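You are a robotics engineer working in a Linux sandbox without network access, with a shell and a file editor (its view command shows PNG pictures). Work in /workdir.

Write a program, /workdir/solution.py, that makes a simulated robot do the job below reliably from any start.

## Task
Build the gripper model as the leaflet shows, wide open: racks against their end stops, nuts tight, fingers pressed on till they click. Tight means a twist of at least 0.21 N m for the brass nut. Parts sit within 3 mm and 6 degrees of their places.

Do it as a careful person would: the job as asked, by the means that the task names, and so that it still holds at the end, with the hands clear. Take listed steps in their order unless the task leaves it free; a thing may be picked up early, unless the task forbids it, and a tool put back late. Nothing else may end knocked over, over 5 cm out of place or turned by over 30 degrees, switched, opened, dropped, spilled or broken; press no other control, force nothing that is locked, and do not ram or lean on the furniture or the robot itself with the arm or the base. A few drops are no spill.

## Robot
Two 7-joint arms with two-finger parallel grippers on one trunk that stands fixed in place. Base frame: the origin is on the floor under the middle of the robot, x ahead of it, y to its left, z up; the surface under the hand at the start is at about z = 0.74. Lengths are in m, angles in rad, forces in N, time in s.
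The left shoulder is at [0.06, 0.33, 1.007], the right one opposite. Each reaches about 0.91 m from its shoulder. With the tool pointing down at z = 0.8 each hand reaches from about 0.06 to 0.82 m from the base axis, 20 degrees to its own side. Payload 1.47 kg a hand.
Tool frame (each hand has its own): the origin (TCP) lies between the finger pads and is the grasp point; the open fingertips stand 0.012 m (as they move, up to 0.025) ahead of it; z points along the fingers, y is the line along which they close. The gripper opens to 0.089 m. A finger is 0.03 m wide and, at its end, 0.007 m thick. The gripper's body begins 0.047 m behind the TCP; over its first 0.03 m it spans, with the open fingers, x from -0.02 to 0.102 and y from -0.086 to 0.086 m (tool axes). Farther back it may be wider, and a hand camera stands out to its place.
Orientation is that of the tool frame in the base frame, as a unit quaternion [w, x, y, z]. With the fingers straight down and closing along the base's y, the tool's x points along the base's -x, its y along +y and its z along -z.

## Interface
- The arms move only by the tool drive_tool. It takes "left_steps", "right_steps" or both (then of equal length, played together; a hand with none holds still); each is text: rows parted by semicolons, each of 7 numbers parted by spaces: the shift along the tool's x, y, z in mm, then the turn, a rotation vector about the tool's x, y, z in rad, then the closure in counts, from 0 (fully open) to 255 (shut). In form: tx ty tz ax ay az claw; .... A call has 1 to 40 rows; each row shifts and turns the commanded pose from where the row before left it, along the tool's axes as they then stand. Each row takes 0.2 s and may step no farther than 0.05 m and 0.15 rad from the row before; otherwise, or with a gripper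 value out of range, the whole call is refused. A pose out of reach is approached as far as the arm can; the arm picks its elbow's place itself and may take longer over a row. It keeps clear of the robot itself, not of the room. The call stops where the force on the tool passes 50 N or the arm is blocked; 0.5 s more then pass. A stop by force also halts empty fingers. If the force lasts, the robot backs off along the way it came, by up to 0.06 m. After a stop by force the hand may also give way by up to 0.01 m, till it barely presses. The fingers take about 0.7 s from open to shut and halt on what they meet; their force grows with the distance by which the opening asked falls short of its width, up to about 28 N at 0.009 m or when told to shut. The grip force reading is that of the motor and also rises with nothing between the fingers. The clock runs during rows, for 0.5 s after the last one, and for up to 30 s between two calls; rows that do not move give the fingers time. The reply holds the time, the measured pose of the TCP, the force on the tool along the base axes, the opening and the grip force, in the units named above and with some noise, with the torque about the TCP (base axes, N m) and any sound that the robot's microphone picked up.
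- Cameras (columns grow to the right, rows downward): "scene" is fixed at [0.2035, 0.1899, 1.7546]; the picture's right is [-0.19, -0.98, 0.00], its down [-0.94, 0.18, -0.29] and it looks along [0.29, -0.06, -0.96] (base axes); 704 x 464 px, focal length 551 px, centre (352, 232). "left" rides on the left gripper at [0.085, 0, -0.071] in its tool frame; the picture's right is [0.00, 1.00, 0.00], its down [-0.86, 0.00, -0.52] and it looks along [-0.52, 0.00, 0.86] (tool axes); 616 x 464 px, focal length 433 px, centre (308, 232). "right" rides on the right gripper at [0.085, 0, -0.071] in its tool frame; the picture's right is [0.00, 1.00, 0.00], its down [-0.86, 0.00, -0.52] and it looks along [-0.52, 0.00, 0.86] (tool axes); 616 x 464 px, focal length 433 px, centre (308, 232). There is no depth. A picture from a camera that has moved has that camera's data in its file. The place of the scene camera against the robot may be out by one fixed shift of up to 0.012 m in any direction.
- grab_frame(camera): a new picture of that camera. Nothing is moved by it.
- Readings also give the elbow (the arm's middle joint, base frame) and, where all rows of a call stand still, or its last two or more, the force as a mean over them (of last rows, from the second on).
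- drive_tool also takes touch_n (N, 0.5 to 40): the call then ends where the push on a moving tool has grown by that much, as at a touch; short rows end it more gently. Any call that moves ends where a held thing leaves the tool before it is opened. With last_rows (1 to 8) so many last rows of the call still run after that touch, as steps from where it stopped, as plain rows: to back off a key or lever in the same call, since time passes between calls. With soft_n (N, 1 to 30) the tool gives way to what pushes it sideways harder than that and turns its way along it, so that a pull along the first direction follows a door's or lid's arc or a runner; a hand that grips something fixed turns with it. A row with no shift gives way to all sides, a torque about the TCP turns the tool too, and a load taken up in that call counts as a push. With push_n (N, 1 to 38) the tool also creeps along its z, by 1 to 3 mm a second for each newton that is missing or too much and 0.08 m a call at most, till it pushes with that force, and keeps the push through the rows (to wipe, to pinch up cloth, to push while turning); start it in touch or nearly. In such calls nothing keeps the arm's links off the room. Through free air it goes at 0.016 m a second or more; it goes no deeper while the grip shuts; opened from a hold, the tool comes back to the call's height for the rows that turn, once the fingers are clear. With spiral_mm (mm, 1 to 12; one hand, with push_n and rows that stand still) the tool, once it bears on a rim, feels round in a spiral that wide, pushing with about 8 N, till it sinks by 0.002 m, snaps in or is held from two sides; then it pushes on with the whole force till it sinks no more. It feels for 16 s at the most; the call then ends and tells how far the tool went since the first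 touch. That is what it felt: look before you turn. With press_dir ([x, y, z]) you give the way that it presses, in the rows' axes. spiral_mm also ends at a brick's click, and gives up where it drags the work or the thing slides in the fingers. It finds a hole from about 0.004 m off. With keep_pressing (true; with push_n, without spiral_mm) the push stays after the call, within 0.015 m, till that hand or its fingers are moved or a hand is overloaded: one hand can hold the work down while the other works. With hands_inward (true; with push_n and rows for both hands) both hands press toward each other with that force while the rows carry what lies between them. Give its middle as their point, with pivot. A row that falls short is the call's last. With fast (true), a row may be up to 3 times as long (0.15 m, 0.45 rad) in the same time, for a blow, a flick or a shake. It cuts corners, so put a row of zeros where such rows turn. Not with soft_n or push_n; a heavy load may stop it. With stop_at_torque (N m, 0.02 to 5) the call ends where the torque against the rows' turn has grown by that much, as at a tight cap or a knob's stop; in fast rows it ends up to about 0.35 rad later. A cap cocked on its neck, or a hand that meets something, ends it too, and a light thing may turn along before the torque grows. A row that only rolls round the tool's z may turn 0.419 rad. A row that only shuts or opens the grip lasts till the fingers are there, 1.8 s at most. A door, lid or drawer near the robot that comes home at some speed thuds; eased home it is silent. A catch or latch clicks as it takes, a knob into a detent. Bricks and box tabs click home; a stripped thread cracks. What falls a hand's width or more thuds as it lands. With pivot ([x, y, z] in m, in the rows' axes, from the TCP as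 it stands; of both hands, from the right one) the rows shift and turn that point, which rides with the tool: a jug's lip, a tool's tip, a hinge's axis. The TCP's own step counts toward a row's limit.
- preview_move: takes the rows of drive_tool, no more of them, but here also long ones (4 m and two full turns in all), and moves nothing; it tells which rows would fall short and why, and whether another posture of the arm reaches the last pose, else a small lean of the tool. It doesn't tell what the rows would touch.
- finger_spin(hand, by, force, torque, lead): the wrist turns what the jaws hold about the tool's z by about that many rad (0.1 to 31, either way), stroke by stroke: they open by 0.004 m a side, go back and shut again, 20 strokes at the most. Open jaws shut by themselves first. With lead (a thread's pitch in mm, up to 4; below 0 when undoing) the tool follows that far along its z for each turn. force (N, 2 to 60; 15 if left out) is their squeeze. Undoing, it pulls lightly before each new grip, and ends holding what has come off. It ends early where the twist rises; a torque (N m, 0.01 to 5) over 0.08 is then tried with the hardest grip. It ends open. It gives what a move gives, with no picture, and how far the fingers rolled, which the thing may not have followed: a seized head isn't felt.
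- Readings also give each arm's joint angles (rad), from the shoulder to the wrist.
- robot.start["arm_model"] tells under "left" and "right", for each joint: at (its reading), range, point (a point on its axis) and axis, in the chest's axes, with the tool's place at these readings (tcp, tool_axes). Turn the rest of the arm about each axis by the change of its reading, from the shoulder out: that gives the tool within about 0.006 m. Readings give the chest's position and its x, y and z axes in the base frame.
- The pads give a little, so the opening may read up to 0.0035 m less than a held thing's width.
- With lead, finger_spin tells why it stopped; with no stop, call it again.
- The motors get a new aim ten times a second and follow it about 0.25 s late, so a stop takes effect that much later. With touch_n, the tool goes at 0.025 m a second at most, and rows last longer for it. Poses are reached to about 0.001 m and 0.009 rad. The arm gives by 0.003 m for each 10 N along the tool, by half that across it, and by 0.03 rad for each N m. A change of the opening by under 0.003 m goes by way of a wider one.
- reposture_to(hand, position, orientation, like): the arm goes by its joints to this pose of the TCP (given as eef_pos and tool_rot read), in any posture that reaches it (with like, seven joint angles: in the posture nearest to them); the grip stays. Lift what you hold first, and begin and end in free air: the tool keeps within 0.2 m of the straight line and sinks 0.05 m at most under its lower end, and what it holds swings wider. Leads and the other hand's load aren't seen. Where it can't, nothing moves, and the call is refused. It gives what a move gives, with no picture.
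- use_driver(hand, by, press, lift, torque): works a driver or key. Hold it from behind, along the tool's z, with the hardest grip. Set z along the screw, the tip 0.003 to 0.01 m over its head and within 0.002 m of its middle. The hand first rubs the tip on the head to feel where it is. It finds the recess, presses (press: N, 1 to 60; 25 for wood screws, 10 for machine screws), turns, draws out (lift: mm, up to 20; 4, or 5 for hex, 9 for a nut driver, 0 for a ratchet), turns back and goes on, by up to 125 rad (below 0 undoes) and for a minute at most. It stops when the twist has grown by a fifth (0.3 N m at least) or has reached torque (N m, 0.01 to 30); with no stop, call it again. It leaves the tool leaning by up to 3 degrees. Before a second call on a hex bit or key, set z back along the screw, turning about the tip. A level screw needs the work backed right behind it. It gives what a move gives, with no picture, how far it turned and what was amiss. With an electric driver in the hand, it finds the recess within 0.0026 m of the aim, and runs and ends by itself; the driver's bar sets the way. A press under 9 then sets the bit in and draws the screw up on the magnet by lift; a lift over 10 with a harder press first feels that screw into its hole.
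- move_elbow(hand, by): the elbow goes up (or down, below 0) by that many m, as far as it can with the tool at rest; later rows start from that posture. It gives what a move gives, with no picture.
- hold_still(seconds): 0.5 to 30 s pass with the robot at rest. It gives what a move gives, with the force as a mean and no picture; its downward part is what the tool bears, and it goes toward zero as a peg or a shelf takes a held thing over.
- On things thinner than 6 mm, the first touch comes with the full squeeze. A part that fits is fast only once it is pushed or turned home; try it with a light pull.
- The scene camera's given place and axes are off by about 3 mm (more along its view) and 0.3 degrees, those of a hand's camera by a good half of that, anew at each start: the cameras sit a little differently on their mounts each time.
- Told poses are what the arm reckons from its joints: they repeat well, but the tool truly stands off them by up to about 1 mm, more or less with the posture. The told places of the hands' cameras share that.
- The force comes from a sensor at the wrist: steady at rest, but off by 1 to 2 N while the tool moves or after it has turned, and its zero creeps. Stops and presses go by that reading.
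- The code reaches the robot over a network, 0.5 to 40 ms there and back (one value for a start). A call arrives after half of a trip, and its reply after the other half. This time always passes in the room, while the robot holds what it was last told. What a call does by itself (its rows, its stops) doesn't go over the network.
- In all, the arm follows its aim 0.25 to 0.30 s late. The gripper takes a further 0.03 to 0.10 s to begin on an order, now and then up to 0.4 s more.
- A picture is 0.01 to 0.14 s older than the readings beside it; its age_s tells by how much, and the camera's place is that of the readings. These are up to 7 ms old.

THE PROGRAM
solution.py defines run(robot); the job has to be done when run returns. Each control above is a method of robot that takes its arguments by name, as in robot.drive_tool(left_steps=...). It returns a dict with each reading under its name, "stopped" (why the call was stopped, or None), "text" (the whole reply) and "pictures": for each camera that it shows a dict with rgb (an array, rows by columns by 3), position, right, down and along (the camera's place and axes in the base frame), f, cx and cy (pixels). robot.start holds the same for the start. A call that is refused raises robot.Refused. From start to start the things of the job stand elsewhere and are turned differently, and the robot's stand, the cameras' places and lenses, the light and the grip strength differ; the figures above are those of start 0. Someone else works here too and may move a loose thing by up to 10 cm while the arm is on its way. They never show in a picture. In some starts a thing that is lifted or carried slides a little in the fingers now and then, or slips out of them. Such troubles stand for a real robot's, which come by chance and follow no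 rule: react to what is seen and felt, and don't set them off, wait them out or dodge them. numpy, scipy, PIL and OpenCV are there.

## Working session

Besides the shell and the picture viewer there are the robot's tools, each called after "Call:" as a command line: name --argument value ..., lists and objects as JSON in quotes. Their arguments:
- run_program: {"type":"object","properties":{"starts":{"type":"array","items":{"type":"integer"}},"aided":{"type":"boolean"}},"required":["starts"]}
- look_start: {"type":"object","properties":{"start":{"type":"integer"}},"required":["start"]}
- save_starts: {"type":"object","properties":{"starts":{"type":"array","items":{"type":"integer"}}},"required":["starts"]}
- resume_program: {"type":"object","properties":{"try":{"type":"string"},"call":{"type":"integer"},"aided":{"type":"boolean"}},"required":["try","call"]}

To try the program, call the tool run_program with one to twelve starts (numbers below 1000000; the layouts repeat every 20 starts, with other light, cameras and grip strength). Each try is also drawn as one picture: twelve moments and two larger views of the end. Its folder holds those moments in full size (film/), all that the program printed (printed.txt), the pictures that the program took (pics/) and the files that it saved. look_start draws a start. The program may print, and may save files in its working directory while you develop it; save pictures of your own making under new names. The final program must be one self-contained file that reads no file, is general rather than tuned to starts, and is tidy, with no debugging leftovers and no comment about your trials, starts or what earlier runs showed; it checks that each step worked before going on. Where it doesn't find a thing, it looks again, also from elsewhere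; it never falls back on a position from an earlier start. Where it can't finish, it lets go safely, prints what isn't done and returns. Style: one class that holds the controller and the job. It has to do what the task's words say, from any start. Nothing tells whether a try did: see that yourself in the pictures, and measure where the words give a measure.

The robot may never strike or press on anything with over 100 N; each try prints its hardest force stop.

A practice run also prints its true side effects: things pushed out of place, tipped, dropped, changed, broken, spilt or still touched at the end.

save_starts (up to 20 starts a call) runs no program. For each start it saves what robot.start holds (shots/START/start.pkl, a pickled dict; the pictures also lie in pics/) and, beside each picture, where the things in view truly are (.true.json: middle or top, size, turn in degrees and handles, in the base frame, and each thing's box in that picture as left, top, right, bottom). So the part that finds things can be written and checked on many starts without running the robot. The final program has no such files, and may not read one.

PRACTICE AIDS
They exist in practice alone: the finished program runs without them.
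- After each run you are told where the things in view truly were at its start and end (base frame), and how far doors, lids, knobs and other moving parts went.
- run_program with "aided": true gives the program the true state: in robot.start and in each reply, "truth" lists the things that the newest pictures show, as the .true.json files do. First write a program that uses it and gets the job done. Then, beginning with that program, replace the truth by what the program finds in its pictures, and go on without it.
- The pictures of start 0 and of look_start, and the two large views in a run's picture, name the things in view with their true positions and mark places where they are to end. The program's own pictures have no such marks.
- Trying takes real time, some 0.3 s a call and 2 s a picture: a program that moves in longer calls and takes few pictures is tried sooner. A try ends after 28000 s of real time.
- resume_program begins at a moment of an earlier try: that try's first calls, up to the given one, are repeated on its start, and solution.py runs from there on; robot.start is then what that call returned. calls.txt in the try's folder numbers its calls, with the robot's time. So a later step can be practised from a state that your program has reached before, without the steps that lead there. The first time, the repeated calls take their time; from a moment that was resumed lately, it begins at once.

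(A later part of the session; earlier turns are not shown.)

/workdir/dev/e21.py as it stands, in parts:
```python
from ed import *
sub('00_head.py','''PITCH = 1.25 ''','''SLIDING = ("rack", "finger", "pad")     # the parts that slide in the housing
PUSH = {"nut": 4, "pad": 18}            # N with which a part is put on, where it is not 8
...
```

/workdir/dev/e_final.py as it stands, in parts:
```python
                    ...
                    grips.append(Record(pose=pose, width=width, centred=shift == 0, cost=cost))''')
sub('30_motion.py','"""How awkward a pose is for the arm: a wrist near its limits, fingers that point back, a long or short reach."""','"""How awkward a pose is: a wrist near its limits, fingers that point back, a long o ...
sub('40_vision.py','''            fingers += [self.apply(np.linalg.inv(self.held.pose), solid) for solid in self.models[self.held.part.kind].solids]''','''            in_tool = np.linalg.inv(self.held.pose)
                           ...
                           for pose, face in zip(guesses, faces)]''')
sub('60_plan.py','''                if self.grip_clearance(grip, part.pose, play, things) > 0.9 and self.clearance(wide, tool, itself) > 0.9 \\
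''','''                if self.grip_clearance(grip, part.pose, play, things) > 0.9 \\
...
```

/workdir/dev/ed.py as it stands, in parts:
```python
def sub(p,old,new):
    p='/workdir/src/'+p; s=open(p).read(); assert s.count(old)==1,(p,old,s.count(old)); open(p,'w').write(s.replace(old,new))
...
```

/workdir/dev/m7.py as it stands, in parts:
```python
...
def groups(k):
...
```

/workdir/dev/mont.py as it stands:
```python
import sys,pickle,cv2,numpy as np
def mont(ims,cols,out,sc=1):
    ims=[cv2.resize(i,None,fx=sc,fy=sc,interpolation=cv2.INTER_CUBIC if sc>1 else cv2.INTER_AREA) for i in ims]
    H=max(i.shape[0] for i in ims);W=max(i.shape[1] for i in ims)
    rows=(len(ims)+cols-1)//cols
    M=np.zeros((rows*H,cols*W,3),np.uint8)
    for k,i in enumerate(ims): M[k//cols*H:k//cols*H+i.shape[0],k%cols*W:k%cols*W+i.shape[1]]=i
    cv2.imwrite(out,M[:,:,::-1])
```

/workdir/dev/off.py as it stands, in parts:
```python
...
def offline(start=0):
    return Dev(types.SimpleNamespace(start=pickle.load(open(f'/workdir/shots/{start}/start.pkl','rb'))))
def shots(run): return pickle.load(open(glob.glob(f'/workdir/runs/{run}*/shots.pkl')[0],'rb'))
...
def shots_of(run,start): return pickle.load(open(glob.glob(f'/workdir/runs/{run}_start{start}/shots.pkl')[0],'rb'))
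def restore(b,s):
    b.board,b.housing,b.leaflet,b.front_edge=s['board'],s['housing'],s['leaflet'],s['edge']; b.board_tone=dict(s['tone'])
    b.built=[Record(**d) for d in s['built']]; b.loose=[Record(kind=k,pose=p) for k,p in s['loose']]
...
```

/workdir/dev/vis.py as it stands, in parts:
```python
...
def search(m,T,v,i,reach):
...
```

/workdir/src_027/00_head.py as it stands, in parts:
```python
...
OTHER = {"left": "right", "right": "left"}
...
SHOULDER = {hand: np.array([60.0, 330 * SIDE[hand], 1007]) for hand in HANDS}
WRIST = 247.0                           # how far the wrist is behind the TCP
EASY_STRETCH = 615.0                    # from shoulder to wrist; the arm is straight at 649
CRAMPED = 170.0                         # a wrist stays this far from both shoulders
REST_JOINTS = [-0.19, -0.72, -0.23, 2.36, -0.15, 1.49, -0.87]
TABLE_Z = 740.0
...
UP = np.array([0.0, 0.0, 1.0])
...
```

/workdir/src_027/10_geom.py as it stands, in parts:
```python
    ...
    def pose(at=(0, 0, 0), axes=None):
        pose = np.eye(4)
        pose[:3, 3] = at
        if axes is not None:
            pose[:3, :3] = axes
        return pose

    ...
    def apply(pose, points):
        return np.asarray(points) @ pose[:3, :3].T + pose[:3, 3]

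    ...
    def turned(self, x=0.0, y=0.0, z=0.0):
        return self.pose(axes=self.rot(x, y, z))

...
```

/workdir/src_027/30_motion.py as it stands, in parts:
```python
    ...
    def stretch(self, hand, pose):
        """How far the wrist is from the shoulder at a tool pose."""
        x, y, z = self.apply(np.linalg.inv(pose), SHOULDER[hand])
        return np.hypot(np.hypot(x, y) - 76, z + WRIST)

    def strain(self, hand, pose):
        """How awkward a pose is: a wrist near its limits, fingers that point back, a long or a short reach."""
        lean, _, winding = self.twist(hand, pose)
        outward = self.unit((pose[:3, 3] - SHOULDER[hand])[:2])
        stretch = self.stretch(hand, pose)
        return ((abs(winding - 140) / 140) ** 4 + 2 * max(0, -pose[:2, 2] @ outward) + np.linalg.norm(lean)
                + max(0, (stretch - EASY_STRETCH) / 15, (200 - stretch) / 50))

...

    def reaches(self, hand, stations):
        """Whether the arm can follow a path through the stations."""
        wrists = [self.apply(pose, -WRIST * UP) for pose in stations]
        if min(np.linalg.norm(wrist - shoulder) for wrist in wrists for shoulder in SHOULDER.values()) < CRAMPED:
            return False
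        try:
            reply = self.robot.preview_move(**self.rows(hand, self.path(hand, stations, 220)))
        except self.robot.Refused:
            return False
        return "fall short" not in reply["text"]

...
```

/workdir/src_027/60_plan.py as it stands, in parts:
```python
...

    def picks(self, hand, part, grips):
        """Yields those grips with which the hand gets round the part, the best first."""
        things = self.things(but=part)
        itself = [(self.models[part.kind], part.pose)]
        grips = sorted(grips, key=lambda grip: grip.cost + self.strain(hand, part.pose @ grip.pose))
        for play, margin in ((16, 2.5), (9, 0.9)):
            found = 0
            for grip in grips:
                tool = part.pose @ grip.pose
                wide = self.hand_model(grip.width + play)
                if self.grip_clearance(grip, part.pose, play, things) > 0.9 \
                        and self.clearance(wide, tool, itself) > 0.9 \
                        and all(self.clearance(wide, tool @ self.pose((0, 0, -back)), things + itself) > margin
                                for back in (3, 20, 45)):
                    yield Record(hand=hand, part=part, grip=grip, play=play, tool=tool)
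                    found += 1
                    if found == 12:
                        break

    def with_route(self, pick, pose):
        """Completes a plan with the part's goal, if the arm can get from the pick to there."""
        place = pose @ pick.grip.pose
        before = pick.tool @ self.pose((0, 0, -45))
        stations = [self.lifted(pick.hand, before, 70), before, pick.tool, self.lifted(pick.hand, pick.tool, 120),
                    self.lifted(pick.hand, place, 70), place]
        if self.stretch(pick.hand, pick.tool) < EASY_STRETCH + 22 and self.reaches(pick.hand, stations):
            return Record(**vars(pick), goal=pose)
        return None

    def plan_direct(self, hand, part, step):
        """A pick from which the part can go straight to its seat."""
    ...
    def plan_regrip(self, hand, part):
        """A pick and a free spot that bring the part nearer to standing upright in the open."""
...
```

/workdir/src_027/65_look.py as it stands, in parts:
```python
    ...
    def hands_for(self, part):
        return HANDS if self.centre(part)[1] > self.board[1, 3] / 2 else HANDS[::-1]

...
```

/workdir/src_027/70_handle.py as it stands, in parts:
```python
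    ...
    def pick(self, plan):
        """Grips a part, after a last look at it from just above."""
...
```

Call:
run_program --starts '[100,101,102,103]'

```text
start 100: the program ran to its end; ended at 1143 s after 524 calls; force stops 0; side effects: none; picture: runs/027_start100/film.png
truly, at the start (base frame, m): gripper housing middle [0.396, 0.054, 0.79], turned 3.0 degrees; thrust ring middle [0.634, 0.168, 0.756], turned -85.0 degrees; pinion middle [0.591, -0.211, 0.76], turned -139.0 degrees; cover plate middle [0.541, 0.149, 0.756], turned -14.0 degrees; guide bar middle [0.315, 0.203, 0.75], turned 96.0 degrees; gear rack middle [0.538, 0.309, 0.77], turned -88.0 degrees; finger pad middle [0.522, 0.436, 0.747], turned 101.0 degrees; guide bar middle [0.564, 0.017, 0.76], turned 173.0 degrees; gear rack middle [0.538, -0.11, 0.77], turned 87.0 degrees; finger pad middle [0.647, -0.133, 0.763], turned -103.0 degrees; brass nut middle [0.351, 0.373, 0.759], turned -122.0 degrees; gripper finger middle [0.469, 0.381, 0.777], turned -148.0 degrees; brass nut middle [0.354, -0.171, 0.759], turned 162.0 degrees; gripper finger middle [0.511, -0.246, 0.765], turned -108.0 degrees; gripper kit board middle [0.5, 0.1, 0.746], turned -90.0 degrees
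truly, at the end (base frame, m): gripper housing middle [0.396, 0.053, 0.79], turned 4.0 degrees; pinion middle [0.396, 0.053, 0.813], turned -117.0 degrees; cover plate middle [0.396, 0.053, 0.817], turned 4.0 degrees; guide bar middle [0.398, 0.01, 0.805], turned 3.0 degrees; gear rack middle [0.383, 0.041, 0.814], turned 4.0 degrees; finger pad middle [0.367, 0.051, 0.867], turned -176.0 degrees; guide bar middle [0.393, 0.096, 0.805], turned -176.0 degrees; gear rack middle [0.408, 0.065, 0.815], turned -176.0 degrees; finger pad middle [0.422, 0.055, 0.868], turned 3.0 degrees; brass nut middle [0.392, 0.097, 0.829], turned 62.0 degrees; gripper finger middle [0.352, 0.05, 0.847], turned 4.0 degrees; brass nut middle [0.398, 0.01, 0.829], turned 59.0 degrees; gripper finger middle [0.437, 0.056, 0.848], turned -176.0 degrees; yellow plug middle [0.577, 0.477, 0.746], turned -11.0 degrees; yellow plug middle [0.612, 0.477, 0.746], turned -42.0 degrees
The ring is in its place.
The pinion is in its place.
The bar is in its place.
The bar is in its place.
The rack is in its place.
The rack is in its place.
The cover is in its place.
The nut is in its place.
The nut is in its place.
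The finger is in its place.
The finger is in its place.
The pad is in its place.
The pad is in its place.
The pad is in its place.
The gripper model is built.

start 101: the program ran to its end; ended at 1377 s after 682 calls; force stops 0; side effects: none; picture: runs/027_start101/film.png
truly, at the start (base frame, m): gripper housing middle [0.485, 0.048, 0.791], turned -80.0 degrees; thrust ring middle [0.39, 0.268, 0.756], turned 5.0 degrees; pinion middle [0.561, -0.279, 0.756], turned 93.0 degrees; cover plate middle [0.271, 0.158, 0.756], turned 28.0 degrees; guide bar middle [0.463, 0.2, 0.76], turned 22.0 degrees; gear rack middle [0.476, 0.313, 0.77], turned -11.0 degrees; finger pad middle [0.367, 0.11, 0.763], turned 151.0 degrees; guide bar middle [0.271, -0.323, 0.76], turned 88.0 degrees; gear rack middle [0.445, -0.245, 0.77], turned -89.0 degrees; finger pad middle [0.272, -0.05, 0.763], turned -162.0 degrees; brass nut middle [0.293, 0.335, 0.755], turned 3.0 degrees; gripper finger middle [0.376, 0.359, 0.751], turned 172.0 degrees; brass nut middle [0.295, -0.192, 0.759], turned 75.0 degrees; gripper finger middle [0.363, -0.261, 0.777], turned -84.0 degrees; gripper kit board middle [0.4, 0.0, 0.746], turned -90.0 degrees; yellow plug middle [0.477, 0.377, 0.746], turned -11.0 degrees
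truly, at the end (base frame, m): gripper housing middle [0.485, 0.048, 0.791], turned -80.0 degrees; pinion middle [0.485, 0.048, 0.814], turned 98.0 degrees; cover plate middle [0.486, 0.048, 0.818], turned 99.0 degrees; guide bar middle [0.442, 0.041, 0.806], turned -80.0 degrees; gear rack middle [0.498, 0.037, 0.816], turned 99.0 degrees; finger pad middle [0.489, 0.021, 0.869], turned -80.0 degrees; guide bar middle [0.528, 0.056, 0.806], turned 99.0 degrees; gear rack middle [0.472, 0.059, 0.816], turned -81.0 degrees; finger pad middle [0.482, 0.075, 0.869], turned 99.0 degrees; brass nut middle [0.528, 0.055, 0.83], turned -86.0 degrees; gripper finger middle [0.492, 0.006, 0.849], turned 100.0 degrees; brass nut middle [0.442, 0.041, 0.83], turned -26.0 degrees; gripper finger middle [0.479, 0.09, 0.849], turned -81.0 degrees; yellow plug middle [0.477, 0.377, 0.746], turned -11.0 degrees; yellow lead middle [0.495, 0.495, 0.742]; yellow plug middle [0.512, 0.377, 0.746], turned -42.0 degrees
The ring is in its place.
Trying again: the fingers did not close well on the pinion.
Trying again: the fingers did not close well on the pinion.
The pinion is in its place.
The bar is in its place.
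The bar is in its place.
The rack is in its place.
The rack is in its place.
The cover is in its place.
The nut is in its place.
The nut is in its place.
The finger is in its place.
The finger is in its place.
The pad is in its place.
The pad is in its place.
The pad is in its place.
The gripper model is built.

start 102: the program ran to its end; ended at 1225 s after 639 calls; force stops 0; side effects: none; picture: runs/027_start102/film.png
truly, at the start (base frame, m): gripper housing middle [0.475, 0.05, 0.791], turned -90.0 degrees; thrust ring middle [0.307, 0.079, 0.744], turned -126.0 degrees; pinion middle [0.493, -0.291, 0.748], turned 180.0 degrees; cover plate middle [0.611, 0.013, 0.756], turned -44.0 degrees; guide bar middle [0.619, 0.165, 0.76], turned 50.0 degrees; gear rack middle [0.577, 0.275, 0.77], turned 8.0 degrees; finger pad middle [0.371, 0.35, 0.763], turned 12.0 degrees; guide bar middle [0.612, -0.223, 0.76], turned 116.0 degrees; gear rack middle [0.538, -0.16, 0.77], turned 87.0 degrees; finger pad middle [0.578, -0.068, 0.763], turned 12.0 degrees; brass nut middle [0.339, 0.301, 0.75], turned 143.0 degrees; gripper finger middle [0.507, 0.361, 0.777], turned 110.0 degrees; brass nut middle [0.33, -0.246, 0.747], turned -32.0 degrees; gripper finger middle [0.428, -0.27, 0.777], turned 122.0 degrees; gripper kit board middle [0.5, 0.05, 0.746], turned -90.0 degrees; yellow plug middle [0.577, 0.427, 0.746], turned -11.0 degrees
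truly, at the end (base frame, m): gripper housing middle [0.475, 0.05, 0.791], turned -90.0 degrees; pinion middle [0.475, 0.05, 0.814], turned 179.0 degrees; cover plate middle [0.475, 0.05, 0.818], turned -90.0 degrees; guide bar middle [0.518, 0.049, 0.806], turned 90.0 degrees; gear rack middle [0.485, 0.037, 0.816], turned 90.0 degrees; finger pad middle [0.474, 0.022, 0.869], turned 90.0 degrees; guide bar middle [0.431, 0.05, 0.806], turned 90.0 degrees; gear rack middle [0.464, 0.063, 0.816], turned -90.0 degrees; finger pad middle [0.475, 0.077, 0.869], turned -92.0 degrees; brass nut middle [0.518, 0.05, 0.83], turned -154.0 degrees; gripper finger middle [0.475, 0.092, 0.849], turned -91.0 degrees; brass nut middle [0.431, 0.05, 0.83], turned -67.0 degrees; gripper finger middle [0.474, 0.007, 0.849], turned 90.0 degrees; yellow plug middle [0.612, 0.427, 0.746], turned -42.0 degrees
The ring is in its place.
The pinion is in its place.
The bar is in its place.
Trying again: the fingers met something on their way to the bar.
The bar is in its place.
The rack is in its place.
The rack is in its place.
The cover is in its place.
Trying again: the fingers did not close well on the nut.
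Trying again: the fingers did not close well on the nut.
The nut is in its place.
The nut is in its place.
The finger is in its place.
The finger is in its place.
The pad is in its place.
The pad is in its place.
The pad is in its place.
The gripper model is built.

start 103: the program ran to its end; ended at 833 s after 488 calls; force stops 0; side effects: none; picture: runs/027_start103/film.png
truly, at the start (base frame, m): gripper housing middle [0.338, 0.076, 0.791], turned 90.0 degrees; thrust ring middle [0.216, 0.357, 0.744], turned 28.0 degrees; pinion middle [0.303, -0.173, 0.76], turned -35.0 degrees; cover plate middle [0.525, 0.017, 0.756], turned -28.0 degrees; guide bar middle [0.471, 0.241, 0.76], turned -151.0 degrees; gear rack middle [0.422, 0.358, 0.77], turned 85.0 degrees; finger pad middle [0.221, 0.076, 0.747], turned 19.0 degrees; guide bar middle [0.548, -0.231, 0.76], turned 3.0 degrees; gear rack middle [0.428, -0.149, 0.77], turned -79.0 degrees; finger pad middle [0.218, -0.046, 0.751], turned 58.0 degrees; brass nut middle [0.302, 0.39, 0.747], turned -154.0 degrees; gripper finger middle [0.345, 0.25, 0.777], turned 99.0 degrees; brass nut middle [0.238, -0.218, 0.75], turned 104.0 degrees; gripper finger middle [0.366, -0.257, 0.777], turned 21.0 degrees; gripper kit board middle [0.4, 0.05, 0.746], turned -90.0 degrees; green t-shirt middle [0.59, -0.493, 0.765], its own corners (two of the hem, then the upper outer ends) [[0.628, -0.508, 0.742], [0.587, -0.458, 0.779], [0.568, -0.386, 0.758], [0.642, -0.598, 0.741]], the middle of its top edge [0.471, -0.44, 0.745], 23% lying open
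truly, at the end (base frame, m): gripper housing middle [0.338, 0.076, 0.791], turned 90.0 degrees; thrust ring middle [0.216, 0.357, 0.744], turned 28.0 degrees; pinion middle [0.303, -0.173, 0.76], turned -35.0 degrees; cover plate middle [0.525, 0.017, 0.756], turned -28.0 degrees; guide bar middle [0.471, 0.241, 0.76], turned -151.0 degrees; gear rack middle [0.422, 0.358, 0.77], turned 85.0 degrees; finger pad middle [0.221, 0.076, 0.747], turned 19.0 degrees; guide bar middle [0.548, -0.231, 0.76], turned 3.0 degrees; gear rack middle [0.428, -0.149, 0.77], turned -79.0 degrees; finger pad middle [0.218, -0.046, 0.751], turned 58.0 degrees; brass nut middle [0.302, 0.39, 0.747], turned -154.0 degrees; gripper finger middle [0.345, 0.25, 0.777], turned 99.0 degrees; brass nut middle [0.238, -0.218, 0.75], turned 104.0 degrees; gripper finger middle [0.366, -0.257, 0.777], turned 21.0 degrees; yellow plug middle [0.477, 0.427, 0.746], turned -11.0 degrees; yellow lead middle [0.495, 0.545, 0.742]
Trying again: there is no good grip on the ring.
Trying again: there is no good grip on the ring.
Trying again: there is no good grip on the ring.
Trying again: there is no good grip on the ring.
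Trying again: there is no good grip on the ring.
Trying again: there is no good grip on the ring.
Trying again: there is no good grip on the ring.
Stopped: there is no good grip on the ring. Not done: ring, pinion, bar, bar, rack, rack, cover, nut, nut, finger, finger, pad, pad.
```

View /workdir/runs/027_start103/film.png

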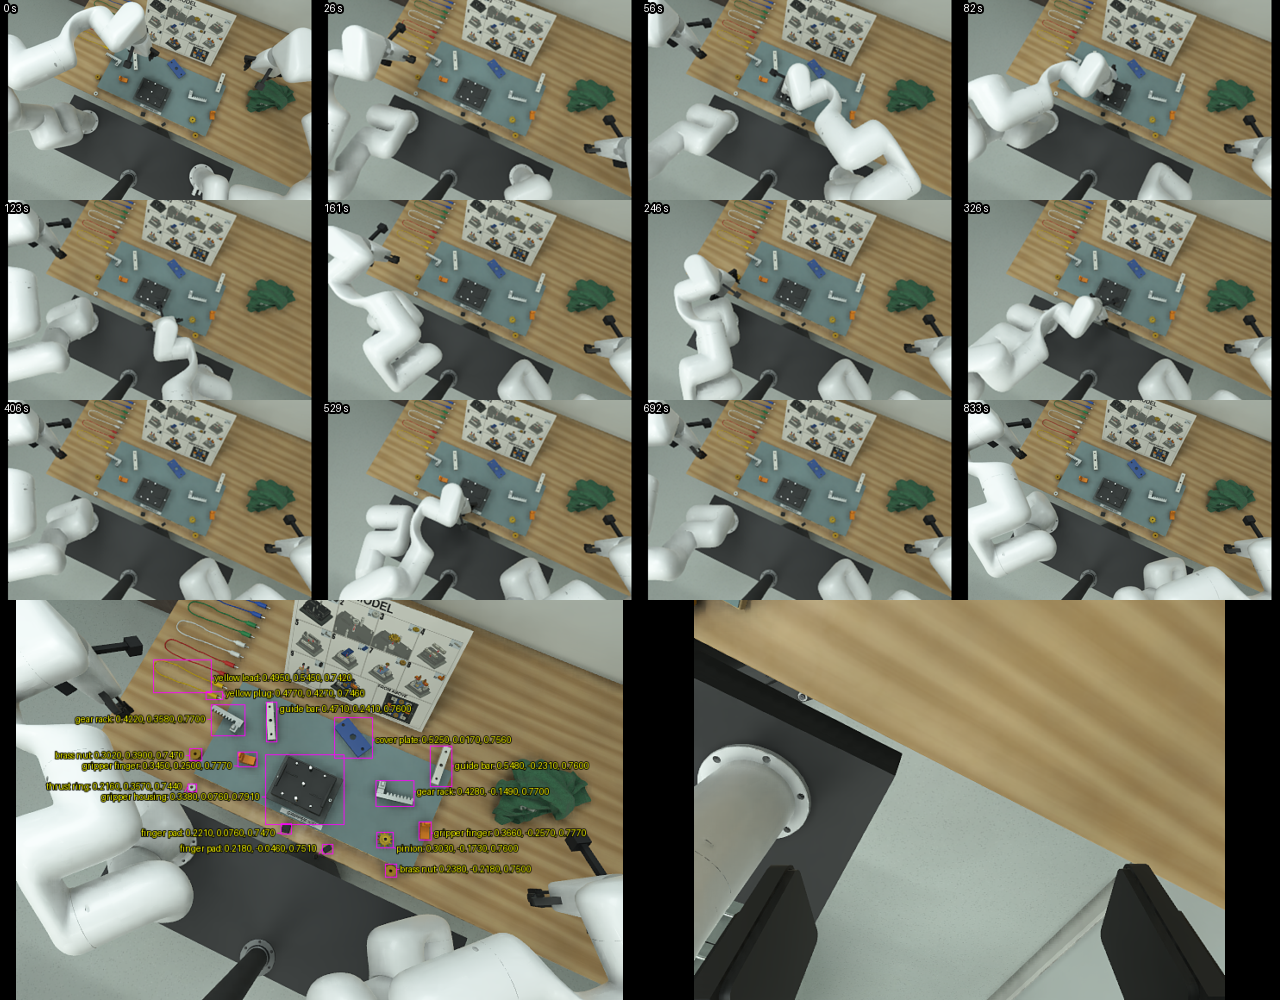

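```bash
cd /workdir; ls runs/027_start103 runs/027_start103/pics | head -30; ls runs/027_start103/pics | wc -l; awk '{print $4}' runs/027_start103/calls.txt | uniq -c | tr '\n' ' ' | cut -c1-2500; echo; for d in runs/*start{3,23,43,63,83}; do echo $d; grep -E "ring" $d/printed.txt 2>/dev/null | grep -vE "stock" | head -5 | cut -c1-200; grep -E "direct|regrip" $d/printed.txt 2>/dev/null | head -2; done
```

```text
runs/027_start103:
calls.txt
film
film.png
pics
printed.txt
solution.py

runs/027_start103/pics:
000_left.json
000_left.png
000_right.json
000_right.png
000_scene.json
000_scene.png
006_right.json
006_right.png
011_left.json
011_left.png
014_left.json
014_left.png
018_left.json
018_left.png
021_left.json
021_left.png
024_left.json
024_left.png
029_right.json
029_right.png
033_right.json
302
      1 drive_tool       1 preview_move       1 drive_tool       1 grab_frame       1 drive_tool       1 preview_move       1 drive_tool       1 grab_frame       1 preview_move       1 drive_tool       1 grab_frame       1 preview_move       1 drive_tool       1 grab_frame       1 preview_move       1 drive_tool       1 grab_frame       1 preview_move       1 drive_tool       1 grab_frame       1 drive_tool       1 preview_move       1 drive_tool       1 grab_frame       1 preview_move       1 drive_tool       1 grab_frame       1 preview_move       1 drive_tool       1 grab_frame       1 preview_move       1 drive_tool       1 grab_frame       1 preview_move       1 drive_tool       1 grab_frame       1 preview_move       1 drive_tool       1 grab_frame       1 preview_move       1 drive_tool       1 grab_frame       1 preview_move       1 drive_tool       1 grab_frame       1 preview_move       1 drive_tool       1 grab_frame       2 drive_tool       1 preview_move       1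 drive_tool       1 grab_frame       1 preview_move       1 drive_tool       1 grab_frame       1 preview_move       1 drive_tool       1 grab_frame       1 preview_move       1 drive_tool       1 grab_frame       1 preview_move       1 drive_tool       1 grab_frame       1 preview_move       1 drive_tool       1 grab_frame       1 preview_move       1 drive_tool       1 grab_frame       1 drive_tool       1 preview_move       1 drive_tool       1 grab_frame       1 preview_move       1 drive_tool       1 grab_frame       1 drive_tool       1 preview_move       1 drive_tool       1 grab_frame       1 preview_move       1 drive_tool       1 grab_frame       1 preview_move       1 drive_tool       1 grab_frame       1 preview_move       1 drive_tool       1 grab_frame       1 drive_tool       1 preview_move       1 drive_tool       1 grab_frame       1 preview_move       1 drive_tool       1 grab_frame       1 preview_move       1 drive_tool       1 grab_frame       1 preview_move       1 drive_tool       1 grab_frame       1 drive_tool       1 preview_move       1 drive_tool       1 grab_frame       1 preview_move       1 drive_tool       1 grab_frame       1 preview_move       1 drive_tool       1 grab_frame       1 preview_move       1 drive_tool       1 grab_frame       1 drive_tool       1 preview_move       1 drive_tool       1 grab_frame       1 preview_move       1 drive_tool       1 grab_frame       1 drive_tool       1 preview_move       1 drive_tool       1 grab_frame       1 p

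runs/*start3
runs/008_start23
runs/016_start43
[128] inspect left ring 0.72 0.75 [216.13 357.   740.68] yaw 0.5 tilt 0.0
[165] inspect left ring 0.75 0.77 [216.08 357.13 740.29] yaw -5.1 tilt 0.0
[200] measure ring [ 0.09 -0.5   0.  ] yaw 0.4 tilt 0.0 0.62
[200] DONE ring True
[173] direct right [-0.   0.   1.5] 22 16 lean 0 to [338.33  75.79 797.95] yaw -30.2 tilt 0.1
[209] direct right [0.  0.  1.5] 40.4 16 lean 0 to [339.15  76.03 806.18] yaw 57.3 tilt 0.2
runs/*start63
runs/026_start83
[122] inspect left ring 0.72 0.73 [215.7  357.68 739.96] yaw 0.8 tilt 0.0
[153] inspect left ring 0.73 0.73 [215.79 357.84 740.07] yaw 2.7 tilt 0.0
[192] inspect left ring 0.73 0.73 [489.96 149.51 752.64] yaw 2.6 tilt 0.0
[218] measure ring [0.43 0.03 0.  ] yaw -1.3 tilt 0.0 [0.72]
[218] slide ring 0.0
[159] regrip left [ -0.   -10.25  10.72] 22 16 lean 45 to [489.16 150.67 752.  ] yaw 20.0 tilt 0.0
[192] direct left [-0.   0.   1.5] 22 16 lean 0 to [337.93  76.89 797.84] yaw -30.1 tilt 0.1
```

```bash
cd /workdir; cat dev/off.py; grep -h SHORT runs/0*/printed.txt | cut -c1-215 | tail -30
```

```text
import os
os.environ['OMP_NUM_THREADS']=os.environ['OPENBLAS_NUM_THREADS']='1'
# offline access to the class
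import sys,glob,pickle,types,numpy as np,cv2
sys.path.insert(0,'/workdir/dev'); sys.path.insert(0,'/workdir')
from mont import mont
src=''.join(open(f).read() for f in sorted(glob.glob('/workdir/src/[0-8]*.py')))+open('/workdir/dev/x_common.py').read()
exec(compile(src,'built','exec'))
def offline(start=0):
    return Dev(types.SimpleNamespace(start=pickle.load(open(f'/workdir/shots/{start}/start.pkl','rb'))))
def shots(run): return pickle.load(open(glob.glob(f'/workdir/runs/{run}*/shots.pkl')[0],'rb'))
def view(b,s):
    if 'mount' in s: b.mount[s['cam']]=s['mount'].copy()
    b.tool[s['cam']]=s['tool']; b.reading[s['cam']+'_width']=s['width']/1000
    return b.make_view(s['pic'],s['cam'])
def overlay(b,items,v,scale=3,gam=.7,box=None,cover=(),pad=10):
    U=[]
    for m,T in items:
        i=b.visible(m,T,v,cover); U.append(b.project(v,b.apply(T,m.points[i])))
    uv=np.vstack(U)
    if not len(uv): return v.rgb[::4,::4]
    lo=np.maximum(uv.min(0)-pad,0).astype(int); hi=np.minimum(uv.max(0)+pad,v.rgb.shape[1::-1]).astype(int)
    if box: lo,hi=np.array(box[:2]),np.array(box[2:])
    im=(255*(v.rgb[lo[1]:hi[1],lo[0]:hi[0]]/255.)**gam).astype(np.uint8)
    im=cv2.resize(im,None,fx=scale,fy=scale,interpolation=cv2.INTER_CUBIC)
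    for k,u in enumerate(U):
        for p in (u-lo+.5)*scale-.5: cv2.circle(im,tuple(int(x) for x in np.round(p*16)),14,[(255,0,0),(0,255,0),(0,255,255),(255,0,255)][k%4],-1,cv2.LINE_AA,4)
    return im
def dims(b,make,d,T,views,rounds=4,cover=()):
    d=dict(d)
    for r in range(rounds):
        T,sc=b.fit(make(d),T,views,cover=cover,reaches=(8,6,4,3,2,2) if r==0 else (3,2,2))
        for k in d:
            xs=np.arange(-4,5)*(0.4 if r<2 else 0.15); ys=[]
            for x in xs:
                m=make({**d,k:d[k]+x}); ys.append(b.fit(m,T,views,cover=cover,reaches=(2,2))[1])
            ys=np.array(ys); w=np.exp((ys-ys.max())/0.004); d[k]=round(d[k]+(w*xs).sum()/w.sum(),2)
    return d,T,sc
def survey(start):
    f=sorted(glob.glob(f'/workdir/runs/00[789]_start{start}/shots.pkl'))[-1]; return pickle.load(open(f,'rb'))
cv2.setNumThreads(1)
def shots_of(run,start): return pickle.load(open(glob.glob(f'/workdir/runs/{run}_start{start}/shots.pkl')[0],'rb'))
def restore(b,s):
    b.board,b.housing,b.leaflet,b.front_edge=s['board'],s['housing'],s['leaflet'],s['edge']; b.board_tone=dict(s['tone'])
    b.built=[Record(**d) for d in s['built']]; b.loose=[Record(kind=k,pose=p) for k,p in s['loose']]
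def truths(S):
    T={}
    for s in S:
        for t in s['truth'] or []: T[(t['name'],tuple(t['centre']))]=t
    return list(T.values())
[896] SHORT (np.float64(3.070379733351046), np.float64(0.4270594279836345)) [475.8  178.15 937.88] yaw -179.9 tilt 179.6 [0.719, 0.71, 0.278, 1.14, -0.187, 1.316, -2.169] []
[142] SHORT (np.float64(587.2136241123698), np.float64(100.71338212426194)) [344.39 123.22 844.54] yaw -120.0 tilt 172.0 [-0.25, 1.316, -0.342, 0.333, 0.456, 1.44, 2.075] []
[236] SHORT (np.float64(4.426808212087033), np.float64(0.04342201294169819)) [474.07 149.46 865.5 ] yaw 44.5 tilt 179.9 [0.283, 0.852, 0.862, 1.384, -0.66, 1.203, 0.431] []
[519] SHORT (np.float64(3.471310991541944), np.float64(0.4579748347543869)) [ 300. -470. 1060.] yaw 30.0 tilt 180.0 [-2.143, 1.288, 2.423, 2.269, -0.75, 1.958, -0.108] []
[921] SHORT (np.float64(3.543625470943382), np.float64(0.19855452750834318)) [362.11 332.62 814.46] yaw 163.1 tilt 157.1 [1.197, 1.026, 0.086, 0.988, -0.52, 1.058, -1.388] []
[854] SHORT (np.float64(5.45089023256898), np.float64(0.22918017692560522)) [477.44 121.72 904.69] yaw 0.5 tilt 179.6 [0.702, 0.559, 0.164, 1.475, -0.093, 1.121, 0.873] []
[950] SHORT (np.float64(5.3849252995268495), np.float64(0.5729515881905287)) [476.08 123.64 904.7 ] yaw 0.5 tilt 179.6 [0.705, 0.557, 0.161, 1.48, -0.098, 1.115, 0.876] []
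[957] SHORT (np.float64(4.802765065129611), np.float64(0.32411001152827873)) [476.33 121.61 904.7 ] yaw 0.5 tilt 179.6 [0.702, 0.559, 0.162, 1.475, -0.091, 1.122, 0.873] []
[964] SHORT (np.float64(4.695585516233337), np.float64(0.38004216508183)) [476.87 121.52 904.7 ] yaw 0.5 tilt 179.6 [0.698, 0.559, 0.164, 1.475, -0.089, 1.122, 0.862] []
[976] SHORT (np.float64(4.6490857399307055), np.float64(0.19847562371262306)) [476.25 122.14 904.7 ] yaw 0.5 tilt 179.6 [0.698, 0.55, 0.164, 1.487, -0.086, 1.115, 0.869] []
[983] SHORT (np.float64(4.672449670021037), np.float64(0.41315490985031994)) [475.35 122.14 904.71] yaw 0.5 tilt 179.6 [0.7, 0.559, 0.164, 1.471, -0.087, 1.127, 0.869] []
[746] SHORT 10 [292.78 334.93 848.66] yaw 40.0 tilt 172.0 [293.3 335.5 858.9] yaw 40.2 tilt 172.0 [-2.178, 1.33, 2.185, 2.976, -1.072, 1.424, 1.548] 160 time_s: 745.5
[908] SHORT 11 [325.89  70.49 830.53] yaw -45.8 tilt 156.6 [323.5  73.8 819.9] yaw -45.9 tilt 156.2 [0.578, -0.005, 0.379, 2.538, -0.6, 0.777, 0.623] 307 time_s: 908.2
[158] SHORT 14 [ 225.79 -226.43  841.08] yaw 120.0 tilt 172.0 [ 226.1 -227.3  855.3] yaw 120.0 tilt 172.0 [-2.271, 1.079, 2.546, 3.077, -0.428, 1.093, -1.328] 153 time_s: 157.7
[1029] SHORT 18 [355.71 226.16 800.8 ] yaw -50.0 tilt 120.0 [354.9 225.9 819.2] yaw -49.8 tilt 119.8 [-0.442, 0.571, -0.065, 3.011, -1.18, -1.216, -0.452] 117 time_s: 1028.7
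[1293] SHORT 8 [ 428.5  -210.05  856.03] yaw 100.0 tilt 172.0 [ 428.5 -202.2  856.9] yaw 99.5 tilt 170.8 [-0.831, -0.204, 1.093, 2.489, 0.487, 0.798, -1.834] 324 time_s: 1293.0
[625] SHORT 6 [445.3 140.8 888.4] yaw -54.9 tilt 179.2 [447.3 139.2 894. ] yaw -54.9 tilt 179.2 [-1.154, 0.407, 1.677, 2.281, -0.483, 0.96, -0.136] 380 time_s: 625.3
[1010] SHORT 7 [437.8 192.1 857.9] yaw -57.7 tilt 179.4 [433.8 188.4 853.7] yaw -58.2 tilt 179.4 [-1.197, 0.92, 1.693, 2.379, -1.028, 1.196, 0.103] 336 time_s: 1010.0
[608] SHORT 76 [ 336.6  -210.06  795.76] yaw -0.8 tilt 128.3 [ 339.4 -210.1  871.8] yaw 3.4 tilt 129.5 [-2.648, 0.777, 3.056, 3.161, -1.829, 0.365, 2.047] 83 time_s: 608.5
[610] SHORT 321 [ 300. -470. 1060.] yaw 30.0 tilt 180.0 [ 340.2 -211.7  873.2] yaw 3.6 tilt 130.1 [-2.66, 0.784, 3.046, 3.161, -1.81, 0.351, 2.005] 83 time_s: 609.5
[610] SHORT 76 [ 336.6  -210.06  795.76] yaw -0.8 tilt 128.3 [ 339.6 -210.8  871.7] yaw 2.1 tilt 129.3 [-2.641, 0.778, 3.046, 3.163, -1.848, 0.37, 2.072] 82 time_s: 610.4
[611] SHORT 45 [ 304.81 -211.7   900.22] yaw 2.1 tilt 129.3 [ 339.7 -210.8  871.9] yaw 2.1 tilt 129.3 [-2.641, 0.778, 3.046, 3.161, -1.847, 0.37, 2.07] 82 time_s: 611.1
[612] SHORT 45 [ 304.9  -211.58  900.42] yaw 2.1 tilt 129.3 [ 339.9 -211.   872.9] yaw 2.1 tilt 129.3 [-2.644, 0.785, 3.046, 3.163, -1.836, 0.368, 2.058] 82 time_s: 611.9
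[613] SHORT 45 [ 305.1  -211.78  901.42] yaw 2.1 tilt 129.3 [ 339.3 -209.7  872.7] yaw 2.2 tilt 129.3 [-2.639, 0.784, 3.049, 3.163, -1.829, 0.372, 2.058] 82 time_s: 612.6
[613] SHORT 45 [ 304.5  -210.52  901.22] yaw 2.2 tilt 129.3 [ 339.4 -209.8  872.7] yaw 2.1 tilt 129.3 [-2.639, 0.784, 3.049, 3.163, -1.829, 0.372, 2.058] 82 time_s: 613.3
[614] SHORT 44 [ 304.6  -210.58  901.22] yaw 2.1 tilt 129.3 [ 339.1 -209.8  873.8] yaw 2.1 tilt 129.3 [-2.642, 0.791, 3.051, 3.164, -1.819, 0.368, 2.044] 82 time_s: 614.0
[615] SHORT 45 [ 304.3  -210.58  902.32] yaw 2.1 tilt 129.3 [ 339.2 -209.7  873.8] yaw 2.1 tilt 129.3 [-2.642, 0.791, 3.051, 3.164, -1.819, 0.368, 2.044] 82 time_s: 614.8
[616] SHORT 46 [ 304.4  -210.48  902.32] yaw 2.1 tilt 129.3 [ 340.2 -208.5  873.9] yaw 2.2 tilt 129.3 [-2.635, 0.78, 3.053, 3.159, -1.819, 0.374, 2.054] 84 time_s: 615.5
[616] SHORT 44 [ 305.4  -209.32  902.42] yaw 2.2 tilt 129.3 [ 340.  -208.8  874.8] yaw 2.1 tilt 129.3 [-2.637, 0.787, 3.054, 3.161, -1.808, 0.372, 2.04] 83 time_s: 616.2
[2049] SHORT 298 [432.45 271.75 806.89] yaw 80.0 tilt 135.0 [223.6  93.3 922. ] yaw 21.1 tilt 141.2 [0.243, -1.679, 1.264, 2.868, 0.932, 1.185, 0.85] 198 time_s: 2049.4
```

```bash
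cd /workdir/dev; cat > p1.py <<'EOF'
# offline planning margin: for each layout and step, how many ways (hand x direct/regrip) give a plan under small noise
from off import *
import re,time
RUN={}
for d in sorted(glob.glob('/workdir/runs/0[12]*_start*/shots.pkl')):
    r,s=re.search(r'runs/(\d+)_start(\d+)',d).groups()
    if int(r)>=17 and 'INJECT' not in open(d.replace('shots.pkl','printed.txt')).read(): RUN[int(s)%20]=(r,int(s))
rng=np.random.default_rng(0)
for lay in map(int,sys.argv[1:]):
    if lay not in RUN: print(lay,'no run'); continue
    S=shots_of(*RUN[lay]); s=next(s for s in S if s['tag'].startswith('pick'))
    b=offline(lay); b.robot.preview_move=lambda **k:{'text':''}; b.robot.Refused=KeyError
    restore(b,s); b.built=[]; del S
    out=[]; t0=time.time()
    for step in list(b.to_do):
        part=next((p for p in b.loose if p.kind==step.kind),None)
        if part is None: out.append(step.kind+'?'); b.built.append(step); continue
        base=part.pose; res=[]
        for k in range(3):
            part.pose=b.pose(rng.normal(0,.5,3)*(1,1,.4))@base@b.turned(z=rng.uniform(-15,15) if step.kind=='ring' else 0)
            w=''
            for h in b.hands_for(part):
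                if b.plan_direct(h,part,step): w+=h[0].upper()
            if not w:
                for h in b.hands_for(part):
                    if b.plan_regrip(h,part): w+=h[0]
            res.append(w or '--')
        out.append(step.kind+':'+(res[0] if len(set(res))==1 else '/'.join(res)))
        b.loose=[p for p in b.loose if p is not part]; b.built.append(step)
    print(lay,RUN[lay],' '.join(out),round(time.time()-t0),flush=True)
EOF
timeout 550 python3 p1.py 3 2
```

```text
3 no runTraceback (most recent call last):
  File "/workdir/dev/p1.py", line 12, in <module>
    b=offline(lay); b.robot.preview_move=lambda **k:{'text':''}; b.robot.Refused=KeyError
  File "/workdir/dev/off.py", line 10, in offline
    return Dev(types.SimpleNamespace(start=pickle.load(open(f'/workdir/shots/{start}/start.pkl','rb'))))
  File "built", line 1821, in __init__
  File "built", line 81, in __init__
AttributeError: 'types.SimpleNamespace' object has no attribute 'Refused'
```

```bash
cd /workdir; ls runs | tr '\n' ' '; grep -h -B3 -A3 -E "did not close well" runs/02[2356]_start*/printed.txt | grep -E "gripped|regrip|direct|close well" | cut -c1-170 | head -40
```

```text
002_start14 003_start7 004_start14 005_start14 006_start21 007_start21 008_start20 008_start22 008_start23 008_start24 008_start25 008_start26 008_start27 008_start28 008_start29 008_start30 009_start31 009_start32 009_start33 009_start34 009_start35 009_start36 009_start37 009_start38 009_start39 010_start11 011_start11 012_start11 013_start11 014_start11 015_start40 015_start41 015_start44 015_start58 015_start59 016_start43 016_start45 016_start48 016_start50 016_start53 017_start60 017_start61 017_start67 017_start68 017_start78 018_start67 019_start67 020_start67 021_start67 022_start62 022_start64 022_start72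 022_start81 023_start66 023_start69 023_start75 023_start76 024_start66 025_start71 025_start74 025_start77 025_start79 026_start77 026_start79 026_start83 026_start85 027_start100 027_start101 027_start102 027_start103 [186] regrip right [11.25 -3.01  7.83] 40.4 16 lean 8 to [ 370.96 -119.29  752.  ] yaw 80.0 tilt 0.0
[197] gripped 34.0 of 40.4 off [ 1.53  0.4  -3.81] [-0.8 -0.4  6.7]
Trying again: the fingers did not close well on the pinion.
[282] regrip right [11.25 -3.01  7.83] 40.4 16 lean 7 to [ 370.96 -119.29  752.  ] yaw 80.0 tilt 0.0
[292] gripped 27.5 of 40.4 off [ 3.17 -0.04 -5.07] [ 0.1 -0.4  6.6]
Trying again: the fingers did not close well on the pinion.
[448] direct left [-0.  0.  2.] 29 16 lean 0 to [379.48  31.28 822.66] yaw -33.7 tilt 0.5
[458] gripped 0.0 of 29 off [ 0.54  0.41 -0.26] [-0.4 -0.3  0.2]
Trying again: the fingers did not close well on the nut.
```

```bash
cd /workdir/dev; sed -i "s/types.SimpleNamespace(start=/types.SimpleNamespace(Refused=KeyError,start=/" off.py
sed -i "s/if int(r)>=17 and 'INJECT' not in .*: RUN/if int(r)>=15 and int(r) not in (18,19,20,21,24): RUN/; s/s=next(s for s in S if s\['tag'\].startswith('pick'))/s=next(s for s in S if 'pick' in s['tag'] or s.get('held'))/" p1.py; timeout 570 python3 p1.py 3 2
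```

```text
3 ('026', 83) ring:-- pinion:RL bar:LR bar:R rack:L rack:RL cover:RL nut:L nut:rl finger:LR finger:RL pad:RL pad:lr 54
2 ('022', 62) ring:LR pinion:R bar:L bar:R rack:L rack:RL cover:RL nut:lr nut:RL finger:L finger:RL pad:RL pad:lr 51
```

```bash
cd /workdir/dev; cat > e28.py <<'EOF'
from ed import sub,between
sub('00_head.py','''CRAMPED = 170.0                         # a wrist stays this far from both shoulders
''','''CRAMPED = (170.0, 135.0)                # a wrist stays this far from its own shoulder and from the other one
''')
sub('30_motion.py','''    def reaches(self, hand, stations):
        """Whether the arm can follow a path through the stations."""
        wrists = [self.apply(pose, -WRIST * UP) for pose in stations]
        if min(np.linalg.norm(wrist - shoulder) for wrist in wrists for shoulder in SHOULDER.values()) < CRAMPED:
            return False
''','''    def cramped(self, hand, pose):
        """Whether the wrist is too near a shoulder at a tool pose."""
        shoulders = np.array([SHOULDER[hand], SHOULDER[OTHER[hand]]])
        return (np.linalg.norm(shoulders - self.apply(pose, -WRIST * UP), axis=1) < CRAMPED).any()

    def reaches(self, hand, stations):
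        """Whether the arm can follow a path through the stations."""
        if any(self.cramped(hand, pose) for pose in stations):
            return False
''')
sub('60_plan.py','''        grips = sorted(grips, key=lambda grip: grip.cost + self.strain(hand, part.pose @ grip.pose))
''','''        grips = [grip for grip in grips if self.in_reach(hand, part.pose @ grip.pose)]
        grips.sort(key=lambda grip: grip.cost + self.strain(hand, part.pose @ grip.pose))
''')
sub('60_plan.py','''    def picks(self, hand, part, grips):''','''    def in_reach(self, hand, tool):
        """Whether a tool pose and the way to it suit the arm's length."""
        return self.stretch(hand, tool) < EASY_STRETCH + 22 \\
            and not any(self.cramped(hand, tool @ self.pose((0, 0, -back))) for back in (0, 45))

    def picks(self, hand, part, grips):''')
sub('60_plan.py','''        if self.stretch(pick.hand, pick.tool) < EASY_STRETCH + 22 and self.reaches(pick.hand, stations):
            return Record(**vars(pick), goal=pose)
        return None
''','''        return Record(**vars(pick), goal=pose) if self.reaches(pick.hand, stations) else None
''')
EOF
python3 e28.py; (timeout 575 python3 p1.py 3 0 1 4 5 6 7 8 9 10 > /tmp/p1a.txt 2>&1 &) ; timeout 575 python3 p1.py 11 12 13 14 15 16 17 18 19 2 > /tmp/p1b.txt 2>&1; sleep 3; cat /tmp/p1a.txt /tmp/p1b.txt
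```

```text
3 ('026', 83) ring:R/LR/R pinion:RL bar:LR bar:R rack:L rack:RL cover:RL nut:L nut:L finger:LR finger:RL pad:RL pad:lr 46
0 ('017', 60) ring:L pinion:R bar:RL bar:lr rack:L rack:RL cover:LR nut:L nut:RL finger:L finger:R pad:l pad:R 45
1 ('022', 81) ring:LR pinion:rl bar:LR bar:RL rack:L rack:RL cover:LR nut:RL nut:lr finger:lr finger:RL pad:lr pad:rl 46
4 ('022', 64) ring:LR pinion:rl bar:L bar:R rack:L rack:RL cover:R nut:R nut:LR finger:L finger:RL pad:LR pad:RL 48
5 ('026', 85) ring:LR pinion:RL bar:RL bar:LR rack:LR rack:R cover:RL nut:RL nut:LR finger:R finger:LR pad:LR pad:rl 54
6 ('023', 66) ring:LR pinion:RL bar:L bar:RL rack:RL rack:L cover:LR nut:LR nut:RL finger:RL finger:L pad:lr pad:lr 50
7 ('017', 67) ring:L pinion:LR bar:RL bar:L rack:L rack:RL cover:RL nut:RL nut:L finger:RL finger:L pad:RL pad:RL 50
8 ('017', 68) ring:LR pinion:RL bar:RL bar:L rack:RL rack:L cover:LR nut:RL nut:L finger:RL finger:L pad:lr pad:lr 46
9 ('023', 69) ring:LR pinion:R bar:L bar:RL rack:L rack:RL cover:LR nut:L nut:RL finger:L finger:RL pad:RL pad:rl 46
11 ('025', 71) ring:LR pinion:RL bar:RL bar:L rack:RL rack:L cover:LR nut:RL nut:LR finger:RL finger:L pad:RL pad:lr 47
12 ('022', 72) ring:LR pinion:R bar:L bar:RL rack:L rack:R cover:LR nut:RL nut:L finger:L finger:R pad:L pad:rl 44
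13 ('016', 53) ring:L pinion:RL bar:RL bar:L rack:L rack:RL cover:LR nut:L nut:RL finger:lr finger:RL pad:lr pad:rl 43
14 ('025', 74) ring:LR pinion:RL bar:L bar:RL rack:L rack:R cover:LR nut:RL nut:LR finger:R finger:LR pad:LR pad:rl 46
15 ('023', 75) ring:L pinion:R bar:LR bar:L rack:L rack:R cover:R nut:L nut:RL finger:L finger:R pad:RL pad:rl 48
16 ('023', 76) ring:RL pinion:R bar:RL bar:L rack:RL rack:L cover:LR nut:LR nut:RL finger:rl finger:LR pad:lr pad:rl 51
17 ('026', 77) ring:L pinion:RL bar:R bar:L rack:RL rack:L cover:RL nut:L nut:RL finger:RL finger:L pad:rl pad:LR 49
18 ('017', 78) ring:LR pinion:LR bar:R bar:l rack:L rack:RL cover:RL nut:LR nut:RL finger:L finger:RL pad:lr pad:RL 47
19 ('026', 79) ring:RL pinion:RL bar:LR bar:L rack:L rack:R cover:L nut:L nut:rl finger:L finger:RL pad:RL pad:RL 46
2 ('022', 62) ring:LR pinion:R bar:LR bar:R rack:L rack:RL cover:RL nut:R nut:RL finger:L finger:RL pad:RL pad:lr 44
```

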